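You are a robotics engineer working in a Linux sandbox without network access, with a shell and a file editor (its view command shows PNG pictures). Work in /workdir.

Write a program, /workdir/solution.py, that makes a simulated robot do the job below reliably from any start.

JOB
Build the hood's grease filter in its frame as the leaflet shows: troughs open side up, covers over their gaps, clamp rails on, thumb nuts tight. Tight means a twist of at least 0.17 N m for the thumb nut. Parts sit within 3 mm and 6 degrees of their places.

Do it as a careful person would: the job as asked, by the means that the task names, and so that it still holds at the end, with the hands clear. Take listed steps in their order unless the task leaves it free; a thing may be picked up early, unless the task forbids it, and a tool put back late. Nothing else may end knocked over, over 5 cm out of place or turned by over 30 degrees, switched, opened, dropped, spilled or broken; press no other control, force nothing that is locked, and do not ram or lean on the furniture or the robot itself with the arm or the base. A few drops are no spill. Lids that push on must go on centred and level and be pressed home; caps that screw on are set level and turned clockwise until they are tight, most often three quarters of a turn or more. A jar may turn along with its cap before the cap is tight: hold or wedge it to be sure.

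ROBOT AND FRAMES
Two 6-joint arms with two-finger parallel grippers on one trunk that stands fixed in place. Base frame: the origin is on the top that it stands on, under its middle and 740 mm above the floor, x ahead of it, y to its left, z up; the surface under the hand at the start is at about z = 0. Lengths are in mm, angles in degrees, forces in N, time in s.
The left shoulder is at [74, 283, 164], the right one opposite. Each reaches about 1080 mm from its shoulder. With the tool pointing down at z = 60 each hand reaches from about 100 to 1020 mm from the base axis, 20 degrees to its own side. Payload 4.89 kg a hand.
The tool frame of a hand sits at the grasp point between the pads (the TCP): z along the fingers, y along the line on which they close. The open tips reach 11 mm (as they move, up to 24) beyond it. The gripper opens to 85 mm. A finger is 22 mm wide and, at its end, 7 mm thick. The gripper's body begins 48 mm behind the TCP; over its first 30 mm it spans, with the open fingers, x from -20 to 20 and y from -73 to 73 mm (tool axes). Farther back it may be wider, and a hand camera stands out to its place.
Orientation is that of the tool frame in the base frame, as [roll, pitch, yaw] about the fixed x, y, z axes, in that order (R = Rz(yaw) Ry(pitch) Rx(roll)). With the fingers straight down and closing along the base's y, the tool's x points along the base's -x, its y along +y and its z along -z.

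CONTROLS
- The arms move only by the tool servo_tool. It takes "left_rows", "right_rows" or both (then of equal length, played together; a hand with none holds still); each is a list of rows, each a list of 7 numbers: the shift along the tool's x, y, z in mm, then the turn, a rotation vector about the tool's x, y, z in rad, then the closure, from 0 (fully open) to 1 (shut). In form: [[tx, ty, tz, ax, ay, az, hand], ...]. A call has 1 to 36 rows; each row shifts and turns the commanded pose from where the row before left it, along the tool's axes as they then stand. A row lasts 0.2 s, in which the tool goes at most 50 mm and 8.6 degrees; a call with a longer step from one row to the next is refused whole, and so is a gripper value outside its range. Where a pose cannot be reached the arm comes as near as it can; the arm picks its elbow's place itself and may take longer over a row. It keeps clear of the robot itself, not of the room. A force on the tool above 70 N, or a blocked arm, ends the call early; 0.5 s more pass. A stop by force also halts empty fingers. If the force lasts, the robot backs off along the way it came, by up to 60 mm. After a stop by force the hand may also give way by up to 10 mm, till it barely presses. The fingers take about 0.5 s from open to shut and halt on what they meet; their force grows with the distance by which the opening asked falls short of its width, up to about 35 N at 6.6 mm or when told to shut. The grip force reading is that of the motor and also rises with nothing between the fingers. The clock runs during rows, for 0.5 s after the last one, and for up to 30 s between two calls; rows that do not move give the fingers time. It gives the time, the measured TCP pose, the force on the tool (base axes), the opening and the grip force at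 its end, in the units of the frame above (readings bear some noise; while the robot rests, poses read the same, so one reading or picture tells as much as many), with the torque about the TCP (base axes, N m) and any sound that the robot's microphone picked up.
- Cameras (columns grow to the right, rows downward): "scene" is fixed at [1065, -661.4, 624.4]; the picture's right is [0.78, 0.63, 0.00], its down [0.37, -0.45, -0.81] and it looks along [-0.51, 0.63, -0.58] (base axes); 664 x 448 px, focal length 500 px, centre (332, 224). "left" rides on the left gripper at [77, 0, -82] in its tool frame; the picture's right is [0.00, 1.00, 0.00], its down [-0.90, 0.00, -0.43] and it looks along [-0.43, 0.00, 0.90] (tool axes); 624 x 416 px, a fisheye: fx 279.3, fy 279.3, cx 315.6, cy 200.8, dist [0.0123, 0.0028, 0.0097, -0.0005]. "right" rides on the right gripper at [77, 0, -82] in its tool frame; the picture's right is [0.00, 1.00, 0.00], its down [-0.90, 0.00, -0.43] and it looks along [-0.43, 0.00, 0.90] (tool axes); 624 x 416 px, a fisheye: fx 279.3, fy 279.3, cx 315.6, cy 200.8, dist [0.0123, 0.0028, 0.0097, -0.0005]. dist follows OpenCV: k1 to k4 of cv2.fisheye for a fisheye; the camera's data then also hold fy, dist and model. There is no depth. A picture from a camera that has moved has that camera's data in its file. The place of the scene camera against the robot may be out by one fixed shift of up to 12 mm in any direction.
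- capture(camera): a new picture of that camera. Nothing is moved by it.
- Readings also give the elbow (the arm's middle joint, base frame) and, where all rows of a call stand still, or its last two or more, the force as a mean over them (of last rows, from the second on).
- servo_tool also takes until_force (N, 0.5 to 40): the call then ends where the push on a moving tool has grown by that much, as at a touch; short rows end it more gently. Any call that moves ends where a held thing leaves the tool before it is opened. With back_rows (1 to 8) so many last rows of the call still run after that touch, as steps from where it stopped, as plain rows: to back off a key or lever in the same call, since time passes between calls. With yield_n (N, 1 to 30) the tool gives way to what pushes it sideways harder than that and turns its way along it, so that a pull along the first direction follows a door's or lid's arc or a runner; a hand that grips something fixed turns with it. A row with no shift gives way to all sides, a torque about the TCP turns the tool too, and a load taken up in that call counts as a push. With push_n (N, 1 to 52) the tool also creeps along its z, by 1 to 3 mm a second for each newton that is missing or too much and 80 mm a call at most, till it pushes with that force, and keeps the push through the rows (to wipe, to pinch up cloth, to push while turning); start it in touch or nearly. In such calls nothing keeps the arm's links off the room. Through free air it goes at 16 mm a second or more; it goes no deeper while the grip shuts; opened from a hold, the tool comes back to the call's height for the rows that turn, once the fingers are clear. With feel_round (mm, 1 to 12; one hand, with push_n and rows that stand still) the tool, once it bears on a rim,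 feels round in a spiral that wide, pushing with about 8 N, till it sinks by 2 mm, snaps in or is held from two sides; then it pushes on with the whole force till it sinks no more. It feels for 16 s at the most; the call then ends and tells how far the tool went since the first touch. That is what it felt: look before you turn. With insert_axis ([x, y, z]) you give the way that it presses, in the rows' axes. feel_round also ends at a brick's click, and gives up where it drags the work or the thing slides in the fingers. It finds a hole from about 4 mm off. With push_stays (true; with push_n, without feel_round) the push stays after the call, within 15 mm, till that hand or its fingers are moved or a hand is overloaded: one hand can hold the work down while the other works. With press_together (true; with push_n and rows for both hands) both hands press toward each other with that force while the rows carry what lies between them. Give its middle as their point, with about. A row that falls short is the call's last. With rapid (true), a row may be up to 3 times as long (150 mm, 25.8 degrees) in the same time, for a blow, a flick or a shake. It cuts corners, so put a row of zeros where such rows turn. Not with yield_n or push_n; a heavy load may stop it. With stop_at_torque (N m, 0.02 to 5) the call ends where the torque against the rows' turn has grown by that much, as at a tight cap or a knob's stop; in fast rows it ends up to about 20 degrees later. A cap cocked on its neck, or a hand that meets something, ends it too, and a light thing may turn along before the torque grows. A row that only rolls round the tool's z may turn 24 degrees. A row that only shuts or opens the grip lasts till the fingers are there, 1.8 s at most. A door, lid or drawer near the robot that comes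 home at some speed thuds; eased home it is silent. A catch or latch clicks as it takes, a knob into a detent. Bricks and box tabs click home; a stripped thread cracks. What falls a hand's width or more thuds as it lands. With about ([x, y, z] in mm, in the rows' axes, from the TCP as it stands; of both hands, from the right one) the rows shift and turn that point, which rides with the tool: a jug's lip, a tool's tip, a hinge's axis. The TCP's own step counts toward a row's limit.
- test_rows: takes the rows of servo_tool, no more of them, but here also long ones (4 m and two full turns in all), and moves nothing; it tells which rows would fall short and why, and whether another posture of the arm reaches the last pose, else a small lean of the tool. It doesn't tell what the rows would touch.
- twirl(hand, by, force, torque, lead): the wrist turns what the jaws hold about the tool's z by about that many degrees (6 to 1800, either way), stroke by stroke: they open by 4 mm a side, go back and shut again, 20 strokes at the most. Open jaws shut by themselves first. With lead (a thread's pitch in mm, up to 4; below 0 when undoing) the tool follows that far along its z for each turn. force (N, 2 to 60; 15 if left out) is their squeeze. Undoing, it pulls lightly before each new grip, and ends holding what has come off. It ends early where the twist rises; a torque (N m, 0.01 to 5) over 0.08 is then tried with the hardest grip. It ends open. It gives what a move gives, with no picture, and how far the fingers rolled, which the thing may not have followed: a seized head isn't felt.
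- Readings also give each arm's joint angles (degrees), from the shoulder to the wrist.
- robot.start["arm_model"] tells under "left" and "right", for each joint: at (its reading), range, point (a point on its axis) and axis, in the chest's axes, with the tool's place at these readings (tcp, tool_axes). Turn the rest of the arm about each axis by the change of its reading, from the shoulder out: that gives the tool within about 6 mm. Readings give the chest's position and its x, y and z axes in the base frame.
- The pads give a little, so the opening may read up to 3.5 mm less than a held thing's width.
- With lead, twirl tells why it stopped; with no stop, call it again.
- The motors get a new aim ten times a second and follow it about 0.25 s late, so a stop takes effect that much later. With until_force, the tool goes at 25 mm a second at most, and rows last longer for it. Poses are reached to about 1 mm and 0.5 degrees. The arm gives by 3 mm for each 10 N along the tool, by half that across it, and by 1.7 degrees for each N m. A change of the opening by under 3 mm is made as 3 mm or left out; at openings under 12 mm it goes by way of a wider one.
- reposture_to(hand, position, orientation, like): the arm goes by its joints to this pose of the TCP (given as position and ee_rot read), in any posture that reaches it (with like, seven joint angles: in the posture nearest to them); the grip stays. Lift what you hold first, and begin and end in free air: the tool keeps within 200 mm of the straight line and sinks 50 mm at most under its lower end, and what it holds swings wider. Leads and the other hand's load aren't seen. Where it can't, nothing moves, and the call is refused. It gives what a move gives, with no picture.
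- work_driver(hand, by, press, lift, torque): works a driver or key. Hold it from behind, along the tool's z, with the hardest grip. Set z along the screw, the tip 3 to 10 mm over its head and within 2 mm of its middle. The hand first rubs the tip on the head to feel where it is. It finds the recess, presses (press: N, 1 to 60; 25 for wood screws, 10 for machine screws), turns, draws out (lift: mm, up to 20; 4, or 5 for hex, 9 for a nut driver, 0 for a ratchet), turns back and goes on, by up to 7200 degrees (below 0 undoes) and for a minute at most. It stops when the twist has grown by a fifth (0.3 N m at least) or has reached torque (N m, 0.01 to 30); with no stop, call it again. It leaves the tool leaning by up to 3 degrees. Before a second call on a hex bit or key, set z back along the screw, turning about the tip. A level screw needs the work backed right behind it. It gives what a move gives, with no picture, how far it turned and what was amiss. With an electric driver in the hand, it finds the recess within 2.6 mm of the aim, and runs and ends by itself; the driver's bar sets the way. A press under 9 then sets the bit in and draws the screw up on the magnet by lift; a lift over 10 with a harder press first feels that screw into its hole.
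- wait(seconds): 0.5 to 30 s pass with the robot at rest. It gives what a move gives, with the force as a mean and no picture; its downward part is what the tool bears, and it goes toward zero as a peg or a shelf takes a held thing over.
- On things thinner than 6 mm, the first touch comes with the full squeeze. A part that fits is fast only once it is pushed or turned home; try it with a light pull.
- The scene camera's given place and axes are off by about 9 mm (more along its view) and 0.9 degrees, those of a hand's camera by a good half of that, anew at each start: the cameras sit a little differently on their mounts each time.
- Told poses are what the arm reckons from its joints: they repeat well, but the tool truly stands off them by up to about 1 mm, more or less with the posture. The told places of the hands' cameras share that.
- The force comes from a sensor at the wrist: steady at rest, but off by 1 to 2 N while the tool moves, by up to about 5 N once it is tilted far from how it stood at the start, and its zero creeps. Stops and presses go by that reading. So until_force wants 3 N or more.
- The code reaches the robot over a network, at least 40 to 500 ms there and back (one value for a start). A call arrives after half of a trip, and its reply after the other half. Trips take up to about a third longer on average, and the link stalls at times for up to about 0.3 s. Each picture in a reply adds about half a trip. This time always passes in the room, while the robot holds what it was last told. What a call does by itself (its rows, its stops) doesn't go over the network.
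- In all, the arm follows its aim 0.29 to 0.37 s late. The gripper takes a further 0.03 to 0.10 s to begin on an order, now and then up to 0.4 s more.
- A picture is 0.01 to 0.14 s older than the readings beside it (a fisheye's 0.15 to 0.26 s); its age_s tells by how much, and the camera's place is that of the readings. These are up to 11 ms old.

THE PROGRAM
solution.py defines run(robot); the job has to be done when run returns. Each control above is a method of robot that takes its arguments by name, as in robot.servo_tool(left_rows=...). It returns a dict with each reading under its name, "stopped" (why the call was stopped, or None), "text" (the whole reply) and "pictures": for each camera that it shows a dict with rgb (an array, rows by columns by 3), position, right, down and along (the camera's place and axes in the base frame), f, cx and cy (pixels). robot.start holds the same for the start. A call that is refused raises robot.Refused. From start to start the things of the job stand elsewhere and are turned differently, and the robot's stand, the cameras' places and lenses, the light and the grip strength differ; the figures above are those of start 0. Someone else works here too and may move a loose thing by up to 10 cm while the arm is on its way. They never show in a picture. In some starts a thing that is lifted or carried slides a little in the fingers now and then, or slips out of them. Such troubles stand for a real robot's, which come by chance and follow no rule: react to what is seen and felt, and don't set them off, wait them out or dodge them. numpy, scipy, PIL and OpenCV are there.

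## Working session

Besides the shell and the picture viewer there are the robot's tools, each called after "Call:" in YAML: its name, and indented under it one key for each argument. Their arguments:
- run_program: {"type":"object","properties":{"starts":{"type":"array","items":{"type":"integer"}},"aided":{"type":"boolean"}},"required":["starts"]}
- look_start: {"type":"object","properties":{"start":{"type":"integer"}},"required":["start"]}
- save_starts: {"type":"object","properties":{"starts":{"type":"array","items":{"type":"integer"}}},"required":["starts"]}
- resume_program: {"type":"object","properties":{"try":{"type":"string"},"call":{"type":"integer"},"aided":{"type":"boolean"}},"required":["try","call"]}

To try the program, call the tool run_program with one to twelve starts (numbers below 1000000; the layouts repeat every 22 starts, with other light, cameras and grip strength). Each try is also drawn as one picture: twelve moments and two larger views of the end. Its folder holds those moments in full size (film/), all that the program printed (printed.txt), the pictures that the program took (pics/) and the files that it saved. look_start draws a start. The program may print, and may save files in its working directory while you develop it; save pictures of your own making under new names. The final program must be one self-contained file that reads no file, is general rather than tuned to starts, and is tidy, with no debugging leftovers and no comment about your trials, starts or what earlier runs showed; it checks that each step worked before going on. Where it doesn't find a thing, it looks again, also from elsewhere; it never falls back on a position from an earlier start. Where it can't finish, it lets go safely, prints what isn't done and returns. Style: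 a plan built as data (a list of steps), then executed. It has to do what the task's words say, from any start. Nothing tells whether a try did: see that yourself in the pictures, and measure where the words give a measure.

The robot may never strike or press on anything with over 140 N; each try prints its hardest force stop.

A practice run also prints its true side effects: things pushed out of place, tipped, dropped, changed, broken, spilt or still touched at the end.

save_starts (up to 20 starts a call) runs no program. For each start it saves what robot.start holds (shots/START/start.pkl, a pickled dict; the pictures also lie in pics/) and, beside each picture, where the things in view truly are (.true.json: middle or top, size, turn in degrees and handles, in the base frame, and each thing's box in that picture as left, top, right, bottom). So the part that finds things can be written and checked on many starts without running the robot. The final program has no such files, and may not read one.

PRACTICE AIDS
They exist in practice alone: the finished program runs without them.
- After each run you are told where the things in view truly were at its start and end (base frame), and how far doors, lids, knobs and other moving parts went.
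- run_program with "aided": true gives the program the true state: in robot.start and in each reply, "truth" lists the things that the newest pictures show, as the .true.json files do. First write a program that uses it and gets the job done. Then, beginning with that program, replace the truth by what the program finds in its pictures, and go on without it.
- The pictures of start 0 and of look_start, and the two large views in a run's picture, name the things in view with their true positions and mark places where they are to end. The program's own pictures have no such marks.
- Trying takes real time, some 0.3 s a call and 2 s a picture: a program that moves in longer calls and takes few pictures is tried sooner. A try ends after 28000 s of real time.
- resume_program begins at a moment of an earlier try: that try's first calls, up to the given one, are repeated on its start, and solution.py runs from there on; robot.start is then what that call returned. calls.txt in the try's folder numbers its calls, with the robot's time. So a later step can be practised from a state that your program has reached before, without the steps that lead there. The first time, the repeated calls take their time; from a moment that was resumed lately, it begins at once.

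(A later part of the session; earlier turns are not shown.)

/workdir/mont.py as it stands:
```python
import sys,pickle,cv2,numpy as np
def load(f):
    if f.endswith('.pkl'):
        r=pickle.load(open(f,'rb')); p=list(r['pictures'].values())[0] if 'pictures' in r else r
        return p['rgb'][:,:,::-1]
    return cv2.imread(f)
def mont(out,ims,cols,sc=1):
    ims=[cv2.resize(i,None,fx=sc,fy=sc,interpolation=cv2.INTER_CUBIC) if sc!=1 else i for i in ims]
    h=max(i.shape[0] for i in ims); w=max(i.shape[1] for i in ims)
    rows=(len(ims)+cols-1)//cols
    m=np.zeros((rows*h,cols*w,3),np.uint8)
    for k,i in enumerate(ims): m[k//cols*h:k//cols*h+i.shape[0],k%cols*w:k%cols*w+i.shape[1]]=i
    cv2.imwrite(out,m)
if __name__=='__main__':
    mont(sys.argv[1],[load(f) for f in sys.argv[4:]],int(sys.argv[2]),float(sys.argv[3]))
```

```bash
cd /workdir && ls && wc -l src/* && cat src/a_geometry.py
```

```text
Dframe.pkl
M.pkl
__pycache__
ba.py
ba2.py
base.py
cam.py
dev.py
dump.py
ex1.py
ex2.py
ex3.py
ex4.py
ex5.py
ex6.py
exA.py
fit0.py
fitframe.py
fitparts.py
geo.py
kin.py
mont.py
mounts.pkl
pics
poses.pkl
runs
shots
solution.py
src
start0
t.py
t1.py
t2.py
view
  251 src/a_geometry.py
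  371 src/b_vision.py
  202 src/c_arm.py
  824 total
"""Builds the hood's grease filter: four troughs, three covers, two clamp rails, four thumb nuts.

Things are found by fitting edge models to the hand cameras' pictures.
Poses are 4 x 4 matrices in the base frame; lengths are in mm and angles in degrees.
"""
import copy
from dataclasses import dataclass
from functools import cached_property

import cv2
import numpy as np
from numpy.linalg import inv, norm
from scipy.optimize import least_squares
from scipy.spatial import ConvexHull
from scipy.spatial.transform import Rotation


# ---------------------------------------------------------------- poses

def shift(x=0.0, y=0.0, z=0.0):
    pose = np.eye(4)
    pose[:3, 3] = x, y, z
    return pose


def turn(x=0.0, y=0.0, z=0.0):
    """The rotation with this rotation vector."""
    pose = np.eye(4)
    pose[:3, :3] = cv2.Rodrigues(np.radians([x, y, z], dtype=float))[0]
    return pose


def nudge(six):
    return shift(*six[:3]) @ turn(*six[3:6])


def apply(pose, points):
    return np.asarray(points, float) @ pose[:3, :3].T + pose[:3, 3]


def rotation_vector(pose):
    return Rotation.from_matrix(pose[:3, :3]).as_rotvec(degrees=True)


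def heading(vector):
    return np.degrees(np.arctan2(vector[1], vector[0]))


def tilt(pose):
    return np.degrees(np.arccos(np.clip(pose[2, 2], -1, 1)))


def levelled(pose):
    return shift(*pose[:3, 3]) @ turn(z=heading(pose[:3, 0]))


def gap(a, b):
    return norm(a[:3, 3] - b[:3, 3])


def wrapped(angle):
    return (angle + 180) % 360 - 180


DOWN = turn(y=180)


def tool_at(position, yaw=0.0, swing=(0.0, 0.0, 0.0)):
    """A tool pose that points down but for its swing; at yaw 0 the camera is on the robot's side."""
    return shift(*position) @ turn(*swing) @ turn(z=yaw) @ DOWN


def yaw_and_swing(tool):
    axis = np.cross([0, 0, -1], tool[:3, 2])
    swing = axis * (180 - tilt(tool)) / (norm(axis) + 1e-9)
    return heading((turn(*-swing) @ tool @ DOWN)[:3, 0]), swing


# ---------------------------------------------------------------- models of the things

def prism(profile, x0, x1):
    return np.array([[x, y, z] for x in (x0, x1) for y, z in profile], float)


def box(x0, x1, y0, y1, z0, z1):
    return prism([(y0, z0), (y1, z0), (y1, z1), (y0, z1)], x0, x1)


def ring(x, y, radius, z, count):
    """Points on a level circle, and its tangents there."""
    angle = np.arange(count) * 2 * np.pi / count
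    out = np.c_[np.cos(angle), np.sin(angle), np.zeros(count)]
    return out * radius + [x, y, z], np.cross([0, 0, 1], out)


def line(a, b, spacing):
    """Points along a straight edge, and its tangents there."""
    a, b = np.asarray(a, float), np.asarray(b, float)
    count = max(1, round(norm(b - a) / spacing))
    return a + np.outer((np.arange(count) + 0.5) / count, b - a), np.tile((b - a) / norm(b - a), (count, 1))


def rectangle(half_x, half_y, z, end_z=None):
    end_z = z if end_z is None else end_z
    return ([((-half_x, s * half_y), (half_x, s * half_y), z) for s in (1, -1)]
            + [((s * half_x, -half_y), (s * half_x, half_y), end_z) for s in (1, -1)])


class Shape:
    """A union of prisms and upright rods (x, y, radius, bottom, top), with holes (x, y, radius, height).

    outline holds the sides by which it is searched from above, steel and black some points of these
    colours; faint picks the edges that hardly show, and blur is the doubt in per cent about how wide
    it looks.
    """

    def __init__(self, name, prisms=(), rods=(), holes=(), outline=(), steel=(), black=(), faint=None,
                 blur=0.01, spacing=4.0):
        self.name, self.rods, self.outline = name, rods, outline
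        self.steel, self.black, self.blur = steel, black, blur
        solids = list(prisms) + [np.vstack([ring(x, y, r, z, 12)[0] for z in ends]) for x, y, r, *ends in rods]
        self.corners = np.vstack(solids)
        self.middle = (self.corners.min(0) + self.corners.max(0)) / 2
        self.solids = [np.unique(ConvexHull(solid).equations.round(5), axis=0) for solid in solids]
        edges = []
        for corners in prisms:
            n = len(corners) // 2
            for i in range(n):
                j = (i + 1) % n
                edges += [line(corners[i], corners[j], spacing / 2), line(corners[n + i], corners[n + j], spacing / 2),
                          line(corners[i], corners[n + i], spacing)]
        edges = [self._creases(*edge) for edge in edges]
        edges += [ring(x, y, r, z, max(12, round(3 * r))) for x, y, r, *ends in rods for z in ends]
        edges += [ring(x, y, r, z, 16) for x, y, r, z in holes]
        self.points, self.tangents = (np.vstack(part) for part in zip(*edges))
        if faint:
            keep = ~faint(*self.points.T, self.tangents[:, 0] != 0)
            self.points, self.tangents = self.points[keep], self.tangents[keep]

    def _creases(self, points, tangents):
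        """Drops the points of an edge that lie inside the union or on one of its flat faces."""
        a = np.cross(tangents[0], [0, 0, 1] if abs(tangents[0, 2]) < 0.9 else [1, 0, 0])
        a /= norm(a)
        b = np.cross(tangents[0], a)
        inside = sum(self.distance(points + 0.4 * (a * np.cos(t) + b * np.sin(t))) < 0
                     for t in np.radians(np.arange(22.5, 360, 45)))
        keep = (inside != 4) & (inside != 8)
        return points[keep], tangents[keep]

    def holding(self, shape, pose):
        """This shape with another lying in it, which hides some of its edges."""
        loaded = copy.copy(self)
        loaded.solids = self.solids + [faces @ inv(pose) for faces in shape.solids]
        return loaded

    def distance(self, points):
        """About how far the points are outside (below 0: inside)."""
        return np.min([(points @ faces[:, :3].T + faces[:, 3]).max(1) for faces in self.solids], axis=0)

    def hides(self, points, eye):
        hidden = np.zeros(len(points), bool)
        for faces in self.solids:
            start = points @ faces[:, :3].T + faces[:, 3] + 0.15
            rate = (faces[:, :3] @ eye + faces[:, 3] + 0.15) - start
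            with np.errstate(divide="ignore", invalid="ignore"):
                cross = -start / rate
            hidden |= np.where(rate < 0, cross, 0).max(1).clip(0) < np.where(rate >= 0, cross, 1).min(1).clip(None, 1)
        return hidden

    def edges(self, eye):
        """Points and tangents of the edges, with the flanks of the rods as the eye sees them."""
        edges = [(self.points, self.tangents)]
        for x, y, radius, bottom, top in self.rods:
            away = np.hypot(eye[0] - x, eye[1] - y)
            if away > 2 * radius:
                for side in (1, -1):
                    angle = np.arctan2(eye[1] - y, eye[0] - x) + side * np.arccos(radius / away)
                    at = x + radius * np.cos(angle), y + radius * np.sin(angle)
                    edges.append(line((*at, bottom), (*at, top), 2.0))
        return (np.vstack(part) for part in zip(*edges))


def frame_prisms():
    def wedge(y, half, top_half, bottom, knee, top):
        return [(y - half, bottom), (y + half, bottom), (y + half, knee),
                (y + top_half, top), (y - top_half, top), (y - half, knee)]

    half = [box(109.3, 140.7, -133.6, 133.6, 0, 32), box(-109.3, 109.3, 129.4, 133.6, 0, 32),
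            box(80.4, 99.5, -129.4, 129.4, 0, 3), box(99.5, 109.3, -129.4, 129.4, 0, 10)]
    half += [prism(wedge(y, 9, 5, 3, 12, 19.7), 86.2, 99.5) for y in (-120, -60, 0, 60, 120)]
    half += [prism(wedge(y, 16, 12.7, 10, 25, 29), 99.5, 109.3) for y in (-60, 0, 60)]
    return half + [corners * [-1, -1, 1] for corners in half]


def patch(half_x, ys, z):
    return np.array([[x, y, z] for x in np.linspace(-half_x, half_x, 15) for y in ys])


BOARD = 8.0  # the height of the boards that the parts lie on
STUDS = [(x, y) for x in (121, -121) for y in (95, -95)]
FRAME = Shape("frame", frame_prisms(), rods=[(x, y, 3, 32, 48) for x, y in STUDS], spacing=6.0,
              outline=rectangle(140.7, 133, 32) + rectangle(109.3, 133, 32)[2:])
TROUGH = Shape("trough", [prism([(20 * s, 0), (20 * s, 18), (18.4 * s, 18), (17.1 * s, 3.5), (17.1 * s, 0)], -98, 98)
                          for s in (1, -1)] + [box(-98, 98, -17.1, 17.1, 0, 3.5)],
               outline=rectangle(98, 19.5, 18, 3.5), steel=patch(88, (-6, 0, 6), 3.5), blur=1.0,
               faint=lambda x, y, z, lengthwise: z < 3)
COVER = Shape("cover", [box(-108, 108, -19, 19, 0, 17.5)],
              outline=rectangle(108, 19, 17.5), steel=patch(100, (-12, 0, 12), 17.5), blur=5.0,
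              faint=lambda x, y, z, lengthwise: z < 17.4)
RAIL = Shape("clamp rail", [box(-125, 125, -20, 20, 0, 2.5), box(-40, 40, -5.2, 5.2, 24.5, 34.5)],
             rods=[(x, 0, 3.5, 2.5, 24.5) for x in (33, -33)], holes=[(x, 0, 4.5, 2.5) for x in (95, -95)],
             outline=rectangle(125, 20, 2.5) + rectangle(40, 5.5, 32)[:2],
             steel=patch(118, (-12, 12), 2.5)[np.r_[:8, -8:0]], black=patch(32, (0,), 32),
             faint=lambda x, y, z, lengthwise: z < 1)
NUT = Shape("thumb nut", rods=[(0, 0, 7, 0, 6), (0, 0, 12.5, 6, 15)], holes=[(0, 0, 3.8, 0), (0, 0, 3.1, 15)])
WHEEL = 10.5  # the middle of a nut's wheel above the end of its boss
STUD = Shape("stud", rods=[(0, 0, 3, 38, 48)], faint=lambda x, y, z, lengthwise: z < 40)
LEAFLET = Shape("leaflet", [prism([(0, 0), (153, 265), (154, 264.5), (1, -0.5)], -210, 210)], spacing=12.0)


@dataclass(eq=False)
class Thing:
    shape: Shape
    pose: np.ndarray
    sure: float = 1.0

    @property
    def middle(self):
        return apply(self.pose, self.shape.middle)

    def distance(self, points):
        return self.shape.distance(apply(inv(self.pose), points))


def overlap(a, b):
    """Whether the middle of either thing lies over the other, seen from above."""
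    return any((abs(apply(inv(levelled(one.pose)), other.middle))[:2] < one.shape.corners.max(0)[:2] - 2).all()
               for one, other in ((a, b), (b, a)))


def fingertip(width):
    """How far the fingers reach beyond the TCP at this opening."""
    return np.interp(width, [13, 26, 43, 60, 85], [24, 23.7, 22, 18.9, 10.9])


def hand_boxes(width):
    """Boxes round the fingers and the gripper's body, in the tool frame."""
    tip, inner = fingertip(width), width / 2
    finger = [box(-11, 11, inner, inner + 7.5, tip - 42, tip), box(-8, 8, inner + 1, inner + 14, tip - 45, tip - 18),
              box(-14, 14, inner + 2, inner + 24, -70, tip - 44), box(-14, 14, inner + 10, 73, -70, tip - 62)]
    return finger + [corners * [1, -1, 1] for corners in finger] + [box(-20, 20, -73, 73, -80, -62)]
```

```bash
cd /workdir && cat src/b_vision.py
```

```text
# ---------------------------------------------------------------- vision

def edge_directions(image, clear):
    """The edges of an image: the direction of each as a doubled angle from the columns, with a length up to 1."""
    dx, dy = (cv2.Sobel(image, -1, *order, scale=1 / 8) for order in ((0, 1), (1, 0)))
    xx, yy, xy = (cv2.blur(np.einsum("ijk,ijk->ij", a, b), (3, 3)) for a, b in ((dx, dx), (dy, dy), (dx, dy)))
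    weight = clear / (xx + yy + 40)
    return ((yy - xx) * weight).astype(np.float32), (-2 * xy * weight).astype(np.float32)


class View:
    """A picture of a hand's fisheye camera. mount corrects the camera's told place."""

    def __init__(self, picture, mount, tool, width):
        self.image = cv2.GaussianBlur(np.asarray(picture["rgb"], np.float32), (0, 0), 0.6)
        self.focal = np.array([picture["f"], picture.get("fy", picture["f"])])
        self.centre = np.array([picture["cx"], picture["cy"]])
        self.lens = np.r_[np.asarray(picture["dist"])[::-1], 1.0]
        axes = np.array([picture["right"], picture["down"], picture["along"]], float).T
        self.told = shift(*picture["position"])
        self.told[:3, :3] = Rotation.from_matrix(axes).as_matrix()
        self.pose = self.told @ mount
        self.clear = np.zeros(self.image.shape[:2], np.uint8)
        cv2.circle(self.clear, self.centre.astype(int).tolist(), 305, 1, -1)
        for corners in hand_boxes(width):
            self.blank(apply(tool, corners))

    @cached_property
    def directions(self):
        return edge_directions(self.image, self.clear)

    def blank(self, corners):
        """Leaves out the pixels that a convex solid covers."""
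        pixels = self.project((corners[:, None] + corners[None]).reshape(-1, 3) / 2)
        hull = cv2.convexHull(pixels.clip(-2000, 2000).astype(np.int32))
        cv2.fillConvexPoly(self.clear, hull, 0)
        cv2.polylines(self.clear, [hull], True, 0, 5)

    def pixels(self, local):
        """Where points given in the camera's own frame show."""
        off = np.hypot(local[..., 0], local[..., 1]) + 1e-9
        angle = np.arctan2(off, local[..., 2])
        return local[..., :2] * (angle * np.polyval(self.lens, angle ** 2) / off)[..., None] * self.focal + self.centre

    def project(self, points):
        return self.pixels(apply(inv(self.pose), points))

    def sample(self, pixels):
        """The colours at these pixels, and whether each is in plain view."""
        grid = pixels.astype(np.float32).reshape(len(pixels), -1, 2)
        colours = cv2.remap(self.image, grid, None, cv2.INTER_LINEAR, borderMode=cv2.BORDER_REPLICATE)
        clear = cv2.remap(self.clear, grid, None, cv2.INTER_NEAREST)
        return colours.reshape(*pixels.shape[:-1], 3), clear.reshape(pixels.shape[:-1]) > 0

    def from_above(self, centre, z, half, scale):
        """The level square round centre at height z as a map: rows along x, columns along y."""
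        steps = np.arange(-half, half, scale, dtype=np.float32)
        x, y = np.meshgrid(steps + centre[0], steps + centre[1], indexing="ij")
        return self.sample(self.project(np.dstack([x, y, np.full_like(x, z)])))

    def visible(self, shape, local, others):
        """The edge points and tangents in view of a shape at the pose local in the camera's frame."""
        eye = inv(local)[:3, 3]
        points, tangents = shape.edges(eye)
        keep = self.sample(self.pixels(apply(local, points)))[1]
        points, tangents = points[keep], tangents[keep]
        keep = ~shape.hides(points, eye)
        for other in others:
            inside = inv(other.pose) @ self.pose
            keep &= ~other.shape.hides(apply(inside @ local, points), inside[:3, 3])
        return points[keep], tangents[keep]

    def match(self, points, tangents, local, reach):
        """Looks across each edge point for a change of colour: its pixel, the normal, the offset, if found."""
        pixels = self.pixels(apply(local, points))
        along = self.pixels(apply(local, points + 0.5 * tangents)) - pixels
        along /= norm(along, axis=1, keepdims=True) + 1e-9
        normal = along[:, ::-1] * [-1, 1]
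        steps = np.arange(-reach - 1, reach + 1.01, 0.5)
        grid = (pixels[:, None, None] + normal[:, None, None] * steps[:, None, None]
                + along[:, None, None] * np.array([-1.2, 0, 1.2])[:, None])
        colours, clear = self.sample(grid)
        profile = colours.mean(2)
        slope = norm(profile[:, 2:] - profile[:, :-2], axis=2) * clear[:, 1:-1, 1]
        before, here, after = slope[:, :-2], slope[:, 1:-1], slope[:, 2:]
        steps = steps[2:-2]
        peaks = np.where((here >= before) & (here >= after) & (here > 7), np.sqrt(here), 0)
        rows, best = np.arange(len(points)), (peaks * np.exp(-(steps / reach) ** 2)).argmax(1)
        before, here, after = before[rows, best], here[rows, best], after[rows, best]
        offset = steps[best] + (0.25 * (before - after) / (before - 2 * here + after - 1e-6)).clip(-0.3, 0.3)
        return pixels + normal * offset[:, None], normal, offset, peaks[rows, best] > 0


@dataclass
class Fit:
    """How well a model agrees with the pictures: the share of its lengthwise and its other edges that show."""
    change: np.ndarray
    lengthwise: float = 0.0
    crosswise: float = 0.0
    share: float = 0.0
    pose: np.ndarray = None

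    def holds(self, least=0.45):
        return self.share > least and min(self.lengthwise, self.crosswise) > 0.6 * least


def register(shape, views, locals_of, spread, reaches, others=()):
    """Finds the parameters for which the shape's edges fall on those in the views.

    locals_of gives the shape's pose in each camera's frame for some parameters; spread is how far
    each parameter is expected to be from zero, and reaches how far to look in each round, in pixels.
    """
    spread = np.asarray(spread, float)
    change = np.zeros(len(spread))
    for index, reach in enumerate(reaches):
        if index in (0, 2):
            edges = [view.visible(shape, local, others) for view, local in zip(views, locals_of(change))]
        used = [i for i, (points, _) in enumerate(edges) if len(points) > 8]
        if not used:
            return Fit(change)
        now = locals_of(change)
        matches = {i: views[i].match(*edges[i], now[i], reach) for i in used}
        found = np.concatenate([matches[i][3] for i in used])

        def misses(parameters):
            then = locals_of(parameters)
            return np.concatenate([((views[i].pixels(apply(then[i], edges[i][0])) - matches[i][0]) * matches[i][1]).sum(1)
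                                   for i in used])

        miss = misses(change)
        slopes = np.array([misses(change + step) - miss for step in np.eye(len(change)) * 0.01]).T / 0.01
        # The points of one edge err together, so each view counts as only so many measurements.
        weight = found * min(1.0, 80 * len(used) / len(found))
        step = np.zeros(len(change))
        for scale in (reach, reach / 2, reach / 3, reach / 4):
            weighted = slopes.T * weight / (1 + ((miss + slopes @ step) / scale) ** 2)
            step = np.linalg.solve(weighted @ slopes + np.diag(spread ** -2), -weighted @ miss - change / spread ** 2)
        change = change + step
    hit = found & (abs(miss + slopes @ step) < 0.8)
    lengthwise = abs(np.concatenate([edges[i][1][:, 0] for i in used])) > 0.9
    return Fit(change, hit[lengthwise].sum() / max(lengthwise.sum(), 4),
               hit[~lengthwise].sum() / max((~lengthwise).sum(), 8), hit.mean())


def refine(shape, pose, views, spread, reaches=(6, 4, 3, 2, 1.5), others=()):
    """Fits a shape near a pose; spread is given along and about the shape's own axes."""
    pivot = shift(*shape.middle)
    before = [inv(view.pose) @ pose @ pivot for view in views]

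    def locals_of(change):
        moved = nudge(change) @ np.diag([1, 1 + change[6] / 100, 1, 1]) @ shift(*-shape.middle)
        return [local @ moved for local in before]

    fit = register(shape, views, locals_of, [*spread, shape.blur], reaches, others)
    fit.pose = pose @ pivot @ nudge(fit.change) @ inv(pivot)
    return fit


def likeliest(shape, poses, views, count=1, others=()):
    """Those of some similar poses at which most of the shape's edges show."""
    poses, score = np.array(poses), 0.0
    for view in views:
        local = inv(view.pose) @ poses
        points, tangents = view.visible(shape, local[len(poses) // 2], others)
        every = max(1, len(points) // 150)
        points, tangents = points[::every], tangents[::every]
        if len(points):
            pixels, ahead = (view.pixels(p @ local[:, :3, :3].transpose(0, 2, 1) + local[:, None, :3, 3])
                             for p in (points, points + tangents))
            doubled = 2 * np.arctan2(ahead[..., 0] - pixels[..., 0], ahead[..., 1] - pixels[..., 1])
            cos, sin = (cv2.remap(part, pixels.astype(np.float32), None, cv2.INTER_LINEAR) for part in view.directions)
            score = score + (cos * np.cos(doubled) + sin * np.sin(doubled)).sum(1)
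    return poses[np.argsort(-score + np.zeros(len(poses)))[:count]]


def around(pose, xs=(0,), ys=(0,), zs=(0,), yaws=(0,)):
    """The pose shifted and turned along and about its own axes."""
    return [pose @ shift(x, y, z) @ turned for turned in (turn(z=yaw) for yaw in yaws) for z in zs for x in xs for y in ys]


def span(half, step):
    return np.arange(-half, half + step / 2, step)


def sweep(view, shape, centre, half, z, count, scale=2.0):
    """The level poses within half of centre at which the shape's outline best fits the view."""
    margin = int(max(np.hypot(*end) for *ends, _ in shape.outline for end in ends) / scale) + 2
    size = int(2 * half / scale)
    maps = {level: edge_directions(*view.from_above(centre, z + level, (size / 2 + margin) * scale, scale))
            for level in {side[2] for side in shape.outline}}
    sides = [(line((*a, 0), (*b, 0), np.clip(np.hypot(*np.subtract(b, a)) / 12, 8, None)), level)
             for a, b, level in shape.outline]
    best, best_yaw = np.zeros((size, size), np.float32), np.zeros((size, size), np.float32)
    for yaw in np.arange(0, 180, 2.0):
        turned, scores = turn(z=yaw), []
        for (points, tangents), level in sides:
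            doubled = np.radians(2 * (yaw + heading(tangents[0])))
            response = cv2.addWeighted(maps[level][0], np.cos(doubled), maps[level][1], np.sin(doubled), 0)
            cells = (apply(turned, points)[:, :2] / scale).round().astype(int) + margin
            scores.append(sum(response[i:i + size, j:j + size] for i, j in cells) / len(cells))
        score = (sum(scores) / len(scores) + np.minimum.reduce(scores)) / 2
        best_yaw[score > best] = yaw
        np.maximum(best, score, out=best)
    poses = []
    for _ in range(count):
        i, j = np.unravel_index(best.argmax(), best.shape)
        if best[i, j] < 0.25:
            break
        poses.append(shift(centre[0] + (i - size / 2) * scale, centre[1] + (j - size / 2) * scale, z)
                     @ turn(z=best_yaw[i, j]))
        cv2.circle(best, (int(j), int(i)), round(12 / scale), 0, -1)
    return poses


def best_fit(fits):
    return max(fits, key=lambda fit: fit.lengthwise + fit.crosswise, default=Fit(np.zeros(0)))


def on_bench(pose):
    return shift(z=-pose[2, 3]) @ levelled(pose)


def find_frame(shape, view, centre, half, others=()):
    def fit(poses):
        return best_fit(refine(shape, pose, [view], [10, 10, 8, 1, 1, 3], others=others) for pose in poses)

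    best = fit(sweep(view, shape, centre, half, 0, 5))
    if best.pose is None:
        return None
    # The seats repeat every 60 mm, so a fit may be one seat off.
    best = fit(around(best.pose, ys=(-60, 0, 60)))
    return on_bench(best.pose) if best.holds(0.5) else None


def calibrate(views, shape, frame):
    """Fits the camera's mount and the frame's place on the table to views from several sides."""
    def poses(change):
        return nudge(change[:6]), frame @ shift(*change[6:8]) @ turn(z=change[8])

    def locals_of(change):
        mount, pose = poses(change)
        return [inv(view.told @ mount) @ pose for view in views]

    corners, seen = shape.corners[:32], []
    for view in views:
        near = likeliest(shape, around(frame, span(24, 3), span(24, 3), span(12, 6)), [view], 4)
        best = best_fit(refine(shape, pose, [view], [8, 8, 8, 1, 1, 1.5]) for pose in near)
        if not best.holds(0.5):
            return None
        seen.append(apply(inv(view.pose) @ best.pose, corners))
    spread = np.array([6, 6, 6, 0.7, 0.7, 0.7, 20, 20, 3])
    start = least_squares(lambda change: np.r_[np.ravel([apply(local, corners) for local in locals_of(change)])
                                               - np.ravel(seen), change / spread], np.zeros(9)).x
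    fit = register(shape, views, lambda change: locals_of(start + change), spread / 2, (3, 2, 1.5, 1.5))
    return poses(start + fit.change) if fit.holds(0.55) else None


def find_leaflet(views):
    """The leaflet leans back behind the frame, with its face away from the robot."""
    pose = shift(280, 40) @ turn(z=90)
    for xs, ys, yaws in ((span(160, 8), span(60, 4), span(14, 2)), (span(8, 2), span(4, 1), span(2, 0.5))):
        pose = likeliest(LEAFLET, around(pose, xs, ys, yaws=yaws), views)[0]
    fit = refine(LEAFLET, pose, views, [5, 5, 1, 1, 1, 2], (4, 3, 2))
    return fit.pose if fit.holds(0.3) else None


def colours_agree(shape, pose, view):
    """Whether a bar at this pose would be steel and black where the picture is."""
    colours, clear = view.sample(view.project(apply(pose, shape.steel)))
    red, green, blue = np.log(colours[clear] + 8).T
    steel = (red - green > -0.13) & (red - blue < 0.27)
    if not clear.any() or steel.mean() < 0.8:
        return False
    handle = view.sample(view.project(apply(pose, RAIL.black)))[0].max(1)
    return (np.median(handle) < min(95, 0.6 * np.median(colours.max(1)))) == bool(len(shape.black))


def rolled(shape, pose, rolls):
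    return [pose @ shift(*shape.middle) @ turn(x=roll) @ shift(*-shape.middle) for roll in rolls]


def find_bars(shape, view, centre, half, z):
    """The troughs, covers or rails that may lie at about the height z."""
    things = []
    for pose in sweep(view, shape, centre, half, z, 16):
        if colours_agree(shape, pose, view):
            fit = refine(shape, pose, [view], [10, 5, 3, 1, 1, 3])
            if not fit.holds(0.65):
                fit = best_fit([fit] + [refine(shape, start, [view], [10, 5, 4, 3, 2, 3])
                                        for start in rolled(shape, pose, (-11, 11))])
            if fit.holds(0.4):
                things.append(Thing(shape, fit.pose, (fit.lengthwise + fit.crosswise) / 2))
    return things


def fit_bar(shape, pose, views, others=()):
    """Fits a trough, cover or rail from close by; it is taken as level unless a tilt fits clearly better."""
    def fit(starts, spread):
        return best_fit(refine(shape, near, views, spread, others=others) for start in starts for near in likeliest(
            shape, around(start, span(12, 2), span(6, 1.5), span(4, 4), span(2, 1)), views, 2, others))

    level = fit([levelled(pose)], [5, 5, 4, 0.02, 0.02, 3])
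    tilted = fit([pose] + rolled(shape, levelled(pose), (-11, 11)), [5, 5, 4, 3, 3, 3])
    return tilted if tilt(tilted.pose) > 2.5 and tilted.share > level.share + 0.08 else level


def green(colours):
    return colours[..., 1] > 1.12 * colours[..., 0] + 4


def free_board(view, centre, half=260, scale=4.0):
    """The middle of the widest bare stretch of green board, if there is room to turn a nut over."""
    image, clear = view.from_above(centre, BOARD, half, scale)
    room = cv2.distanceTransform(np.pad(green(image) & clear, 1).astype(np.uint8), cv2.DIST_L2, 5)[1:-1, 1:-1] * scale
    spot = np.array(np.unravel_index(room.argmax(), room.shape)) * scale - half + centre[:2]
    return np.r_[spot, BOARD] if room.max() > 50 else None


def brass_spots(view, centre, half, z=12.0, scale=1.5):
    """The places at about the height z where something of a nut's size is yellower than its surroundings."""
    image, clear = view.from_above(centre, z, half, scale)
    red, green, blue = np.log(image + 12).transpose(2, 0, 1)
    yellow = (green - blue + 0.5 * np.clip(green - 5.3, 0, None)) * (red - green < 0.5) * clear
    inner = cv2.GaussianBlur(yellow, (0, 0), 4 / scale)
    plain = cv2.morphologyEx(inner, cv2.MORPH_OPEN, cv2.getStructuringElement(cv2.MORPH_ELLIPSE, (27, 27)))
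    score = cv2.GaussianBlur(inner - np.maximum(plain, np.percentile(inner[clear], 60) if clear.any() else 0),
                             (0, 0), 4 / scale)
    peaks = np.argwhere((score == cv2.dilate(score, np.ones((15, 15)))) & (score > 0.16))
    peaks = sorted(peaks, key=lambda peak: -score[tuple(peak)])
    return [np.r_[np.asarray(centre[:2]) + peak * scale - half, z] for peak in peaks]


def meeting(views, points):
    """Where the sight lines from the views through the points come closest, and how far off they stay."""
    eyes = [view.pose[:3, 3] for view in views]
    across = [np.eye(3) - np.outer(point - eye, point - eye) / norm(point - eye) ** 2 for point, eye in zip(points, eyes)]
    place = np.linalg.solve(sum(across), sum(a @ eye for a, eye in zip(across, eyes)))
    return place, max(norm(a @ (place - eye)) for a, eye in zip(across, eyes))


def nut_at(wheel, lean=0.0, towards=0.0):
    """The pose of a nut from the middle of its wheel and the way its axis leans."""
    return shift(*wheel) @ turn(z=towards) @ turn(y=lean) @ shift(z=-WHEEL)


def hole_shows(pose, view):
    """How much darker than the face round it the nut's hole is, on the face turned to the camera."""
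    eye = apply(inv(pose), view.pose[:3, 3])
    z, radius = (15, 8) if eye[2] > WHEEL else (0, 5.5)
    if abs(eye[2] - z) < 0.3 * norm(eye):
        return 0.3
    hole, face = (np.median(view.sample(view.project(apply(pose, ring(0, 0, r, z, 8)[0])))[0].sum(1)) for r in (1.2, radius))
    return min(0.5, 1 - hole / face)


def fit_nut(views, wheel, others=()):
    """The pose of a nut that lies any way up near the given place."""
    def merit(fit):
        sunk = max(0, -apply(fit.pose, NUT.corners)[:, 2].min() - 1.5)
        return fit.share + 0.6 * np.mean([hole_shows(fit.pose, view) for view in views]) - 0.08 * sunk

    ways = [(0, 0), (180, 0)] + [(lean, towards) for lean, step in ((20, 90), (52, 30), (90, 20), (125, 60))
                                 for towards in range(0, 360, step)]
    offsets = np.array(around(np.eye(4), span(3, 1.5), span(3, 1.5), span(6, 2)))
    fits = [refine(NUT, likeliest(NUT, offsets @ nut_at(wheel, *way), views, 1, others)[0], views,
                   [2, 2, 2, 8, 8, 0.01], (3, 2), others) for way in ways]
    best = max((refine(NUT, fit.pose, views, [2, 2, 2, 8, 8, 0.01], (3, 2, 1.5), others)
                for fit in sorted(fits, key=merit)[-6:]), key=merit)
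    return best if best.share > 0.4 and merit(best) > 0.6 else None
```

```bash
cd /workdir && cat src/c_arm.py && cat dev.py
```

```text
# ---------------------------------------------------------------- the arms

class Trouble(Exception):
    """Something did not go as planned; the step is begun afresh."""


@dataclass
class Load:
    """What a hand holds: its pose in the tool frame, and the tool's pose when it was taken."""
    shape: Shape
    pose: np.ndarray
    taken_at: np.ndarray
    width: float


class Arm:
    def __init__(self, robot, side, readings):
        self.robot, self.side, self.readings = robot, side, readings
        self.sign = 1 if side == "left" else -1
        self.closure = 0.0
        self.mount = None
        self.load = None
        self.leaflet = None
        model, chest = robot.start["arm_model"][side], np.array(robot.start["chest position"], float)
        self.moving = [low < high for low, high in model["range"]]
        self.limits, self.zero, pivots, axes = (np.array(model[key], float)[self.moving]
                                                for key in ("range", "at", "point", "axis"))
        self.pivots, self.axes = pivots + chest, axes / norm(axes, axis=1, keepdims=True)
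        self.tool = shift(*(model["tcp"] + chest))
        self.tool[:3, :3] = Rotation.from_matrix(np.array(model["tool_axes"]).T).as_matrix()

    # readings

    def reading(self, name):
        return np.array(self.readings[f"{self.side}_{name}"], float)

    @property
    def pose(self):
        roll, pitch, yaw = self.reading("ee_rot")
        return shift(*self.reading("position")) @ turn(z=yaw) @ turn(y=pitch) @ turn(x=roll)

    @property
    def angles(self):
        return self.reading("joint angles")[self.moving]

    @property
    def width(self):
        return float(self.reading("width"))

    @property
    def held(self):
        return [Thing(self.load.shape, self.pose @ self.load.pose)] if self.load else []

    def look(self):
        picture = self.robot.capture(camera=self.side)["pictures"][self.side]
        return View(picture, np.eye(4) if self.mount is None else self.mount, self.pose, self.width)

    # where the links would be

    def links(self, angles):
        """The joints' pivots and axes, and the tool's pose, at these angles."""
        pose, pivots, axes = np.eye(4), [], []
        for pivot, axis, angle in zip(self.pivots, self.axes, angles - self.zero):
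            pivots.append(apply(pose, pivot))
            axes.append(pose[:3, :3] @ axis)
            pose = pose @ shift(*pivot) @ turn(*axis * angle) @ shift(*-pivot)
        return np.array(pivots), np.array(axes), pose @ self.tool

    def angles_for(self, tool, angles=None):
        """The joint angles for a tool pose in the present posture, or None if it is out of reach."""
        angles = (self.angles if angles is None else angles).copy()
        for _ in range(40):
            pivots, axes, now = self.links(angles)
            error = np.r_[tool[:3, 3] - now[:3, 3], 300 * np.radians(rotation_vector(tool @ inv(now)))]
            if norm(error) < 1:
                angles[-1] = wrapped(angles[-1])
                return angles if (angles > self.limits[:, 0] + 3).all() and (angles < self.limits[:, 1] - 3).all() else None
            rates = np.vstack([np.cross(axes, now[:3, 3] - pivots).T, 300 * axes.T])
            step = np.degrees(rates.T @ np.linalg.solve(rates @ rates.T + 100 * np.eye(6), error))
            angles += step * min(1, 25 / abs(step[:-1]).max(initial=1), 60 / (abs(step[-1]) + 1))
        return None

    def balls(self, angles):
        """Balls that fill the arm from the shoulder to the gripper's body and camera: middles and radii."""
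        (base, shoulder, elbow, wrist1, wrist2, wrist3), _, tool = self.links(angles)
        inward = (shoulder - base) / norm(shoulder - base)
        rods = [(shoulder - 100 * inward, shoulder + 20 * inward, 60), (shoulder, elbow + 131 * inward, 50),
                (elbow, wrist1, 38), (wrist1, wrist2, 44), (wrist2, wrist3, 44), (wrist3, apply(tool, [0, 0, -110]), 42),
                (*apply(tool, [[0, -50, -60], [0, 50, -60]]), 23), (*apply(tool, [[77, 0, -82], [40, 0, -130]]), 22)]
        return (np.vstack([np.linspace(a, b, 20) for a, b, _ in rods]), np.repeat([rod[2] for rod in rods], 20))

    def leaflet_room(self, angles):
        if self.leaflet is None:
            return np.inf
        middles, radii = self.balls(angles)
        local = apply(inv(self.leaflet @ turn(x=60)), middles)
        return (norm(local - local.clip([-210, 0, 0], [210, 306, 0]), axis=1) - radii).min()

    def ease(self, tool):
        """How well the arm can stand at this pose: mainly its room to the leaflet and the bench, in mm."""
        angles = self.angles_for(tool)
        if angles is None:
            return -1000.0
        middles, radii = self.balls(angles)
        bench = (middles[:, 2] - radii).min() - BOARD
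        return (min(self.leaflet_room(angles), 25) + 3 * min(bench - 20, 0) - max(abs(angles[-1]) - 160, 0)
                - 0.02 * abs(angles[-1] - self.angles[-1]))

    # moving

    def servo(self, rows, **options):
        """Plays the rows; returns why they were stopped, or None."""
        for first in range(0, len(rows), 36):
            batch = [[float(value) for value in row] for row in rows[first:first + 36]]
            self.readings.update(self.robot.servo_tool(**{f"{self.side}_rows": batch}, **options))
            if self.load and self.width < self.load.width - 4:
                name, self.load = self.load.shape.name, None
                raise Trouble(f"the {name} has left the {self.side} hand")
            if self.readings["stopped"]:
                return self.readings["stopped"]
        return None

    def still(self):
        return [0, 0, 0, 0, 0, 0, self.closure]

    def rows_through(self, goals, stride):
        """Straight ways from pose to pose that keep the wrist in its range, slow where the leaflet is near."""
        rows, start, angles = [], self.pose, self.angles
        for goal in goals:
            reached = self.angles_for(goal, angles)
            if reached is None:
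                raise Trouble(f"the {self.side} arm cannot reach {goal[:3, 3].round()}")
            (yaw, swing), (goal_yaw, goal_swing) = yaw_and_swing(start), yaw_and_swing(goal)
            rough = self.sign * ((reached - angles)[-1] - (reached - angles)[0])
            spin = rough + wrapped(goal_yaw - yaw - rough)

            def between(share):
                return tool_at(start[:3, 3] + share * (goal - start)[:3, 3], yaw + share * spin,
                               swing + share * (goal_swing - swing))

            count = int(max(gap(start, goal) / stride, (abs(spin) + norm(goal_swing - swing)) / 8.3)) + 1
            last = start
            for index in range(count):
                found = self.angles_for(between((index + 1) / count), angles)
                angles = angles if found is None else found
                parts = int(gap(start, goal) / count / 16) + 1 if self.leaflet_room(angles) < 5 else 1
                for part in range(parts):
                    pose = between((index + (part + 1) / parts) / count)
                    step, last = inv(last) @ pose, pose
                    rows.append([*step[:3, 3], *np.radians(rotation_vector(step)), self.closure])
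            start, angles = goal, reached
        return rows

    def move(self, *goals, opening=None, stride=45.0):
        """Goes through free air by way of these poses, and comes to rest at the last."""
        if opening is not None:
            self.closure = 1 - opening / 85.2
        stopped = self.servo(self.rows_through(goals, stride) + [self.still()])
        if not stopped and gap(self.pose, goals[-1]) > 5:
            stopped = self.servo(self.rows_through(goals[-1:], stride) + [self.still()])
        if stopped or gap(self.pose, goals[-1]) > 5:
            raise Trouble(f"the {self.side} arm fell short of {goals[-1][:3, 3].round()}: {stopped}")

    def travel(self, goal, height=115.0, opening=None):
        """Goes up to the height, across, and down to the goal."""
        def raised(pose):
            return shift(z=max(0, height - pose[2, 3])) @ pose

        if opening is not None and self.pose[2, 3] < height - 10:
            self.move(raised(self.pose))
        up = [raised(self.pose)] if self.pose[2, 3] < height - 3 else []
        down = [raised(goal)] if goal[2, 3] < height - 3 else []
        self.move(*up, *down, goal, opening=opening)

    def align(self, goal, within=0.5):
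        for _ in range(3):
            if gap(self.pose, goal) < within and norm(rotation_vector(inv(self.pose) @ goal)) < 0.3:
                return
            self.move(goal, stride=20)

    def feel_towards(self, goal, force=5.0):
        """Goes slowly to the goal or to a touch on the way; returns how far short it is."""
        self.servo(self.rows_through([goal], 3.5), until_force=force)
        return gap(self.pose, goal)

    def set_opening(self, opening):
        self.closure = 1 - opening / 85.2
        self.servo([self.still()])

    def let_go(self, opening):
        self.load = None
        self.set_opening(opening)

    def roll(self, angle, rate, lead=0.0, **options):
        """Rolls the tool about its own z; returns the angle that it turned, and whether it was stopped."""
        count = int(abs(angle) / rate) + 1
        before = self.angles[-1]
        stopped = self.servo([[0, 0, lead * angle / 360 / count, 0, 0, np.radians(angle / count), self.closure]] * count,
                             **options)
        return -self.sign * (self.angles[-1] - before), bool(stopped)
import sys,glob,json,pickle,time,os
src=''.join(open(f).read() for f in sorted(glob.glob('/workdir/src/[a-z]_*.py')))
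exec(compile(src,'sol','exec'))
np.set_printoptions(suppress=True,linewidth=200,precision=2)
from mont import mont
NOM=np.eye(4);NOM[:3,:3]=np.array([[0,1,0],[-.9027,0,-.4304],[-.4304,0,.9027]]).T;NOM[:3,3]=77,0,-81.8
def mkview(pic,mount=np.eye(4),width=85):
    v=View(pic,mount,np.eye(4),width); return View(pic,mount,v.told@inv(NOM),width)
def pk(f,mount=np.eye(4),width=None):
    r=pickle.load(open(f,'rb')); h,p=list(r['pictures'].items())[0]
    v=mkview(p,mount,width or r.get(h+'_width',85)); v.truth=r.get('truth',[]); v.hand=h; return v
def draw(v,things,sc=2,crop=None,mask=False,others=()):
    im=v.image.clip(0,255).astype(np.uint8)[:,:,::-1].copy()
    if mask: im[v.clear==0,0]=140
    im=cv2.resize(im,None,fx=sc,fy=sc,interpolation=cv2.INTER_CUBIC)
    for k,t in enumerate(things):
        P,_=v.visible(t.shape,inv(v.pose)@t.pose,[o for o in list(things)+list(others) if o is not t])
        if len(P):
          for u in (v.project(apply(t.pose,P))+.5)*sc-.5: cv2.circle(im,(int(round(u[0])),int(round(u[1]))),0 if sc>3 else 1,[(0,0,255),(255,0,0),(255,0,255),(0,160,0)][k%4],-1)
    return im if crop is None else im[max(0,crop[1]*sc):crop[3]*sc,max(0,crop[0]*sc):crop[2]*sc]
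def show(p): return '(%.1f %.1f %.1f yaw %.1f tilt %.1f)'%(*p[:3,3],heading(p[:3,0]),tilt(p))
def truth(s):
    T={}
    for f in glob.glob(f'/workdir/shots/{s%22}/pics/*.true.json'):
        t=json.load(open(f)); t=t if isinstance(t,list) else t.get('things',t)
        for x in t:
            if 'centre' in x: T[(x['name'],tuple(x['centre']))]=x
    return list(T.values())
RUNS={int(d.split('start')[1]):d for d in sorted(glob.glob('/workdir/runs/00[78]_*'))}
```

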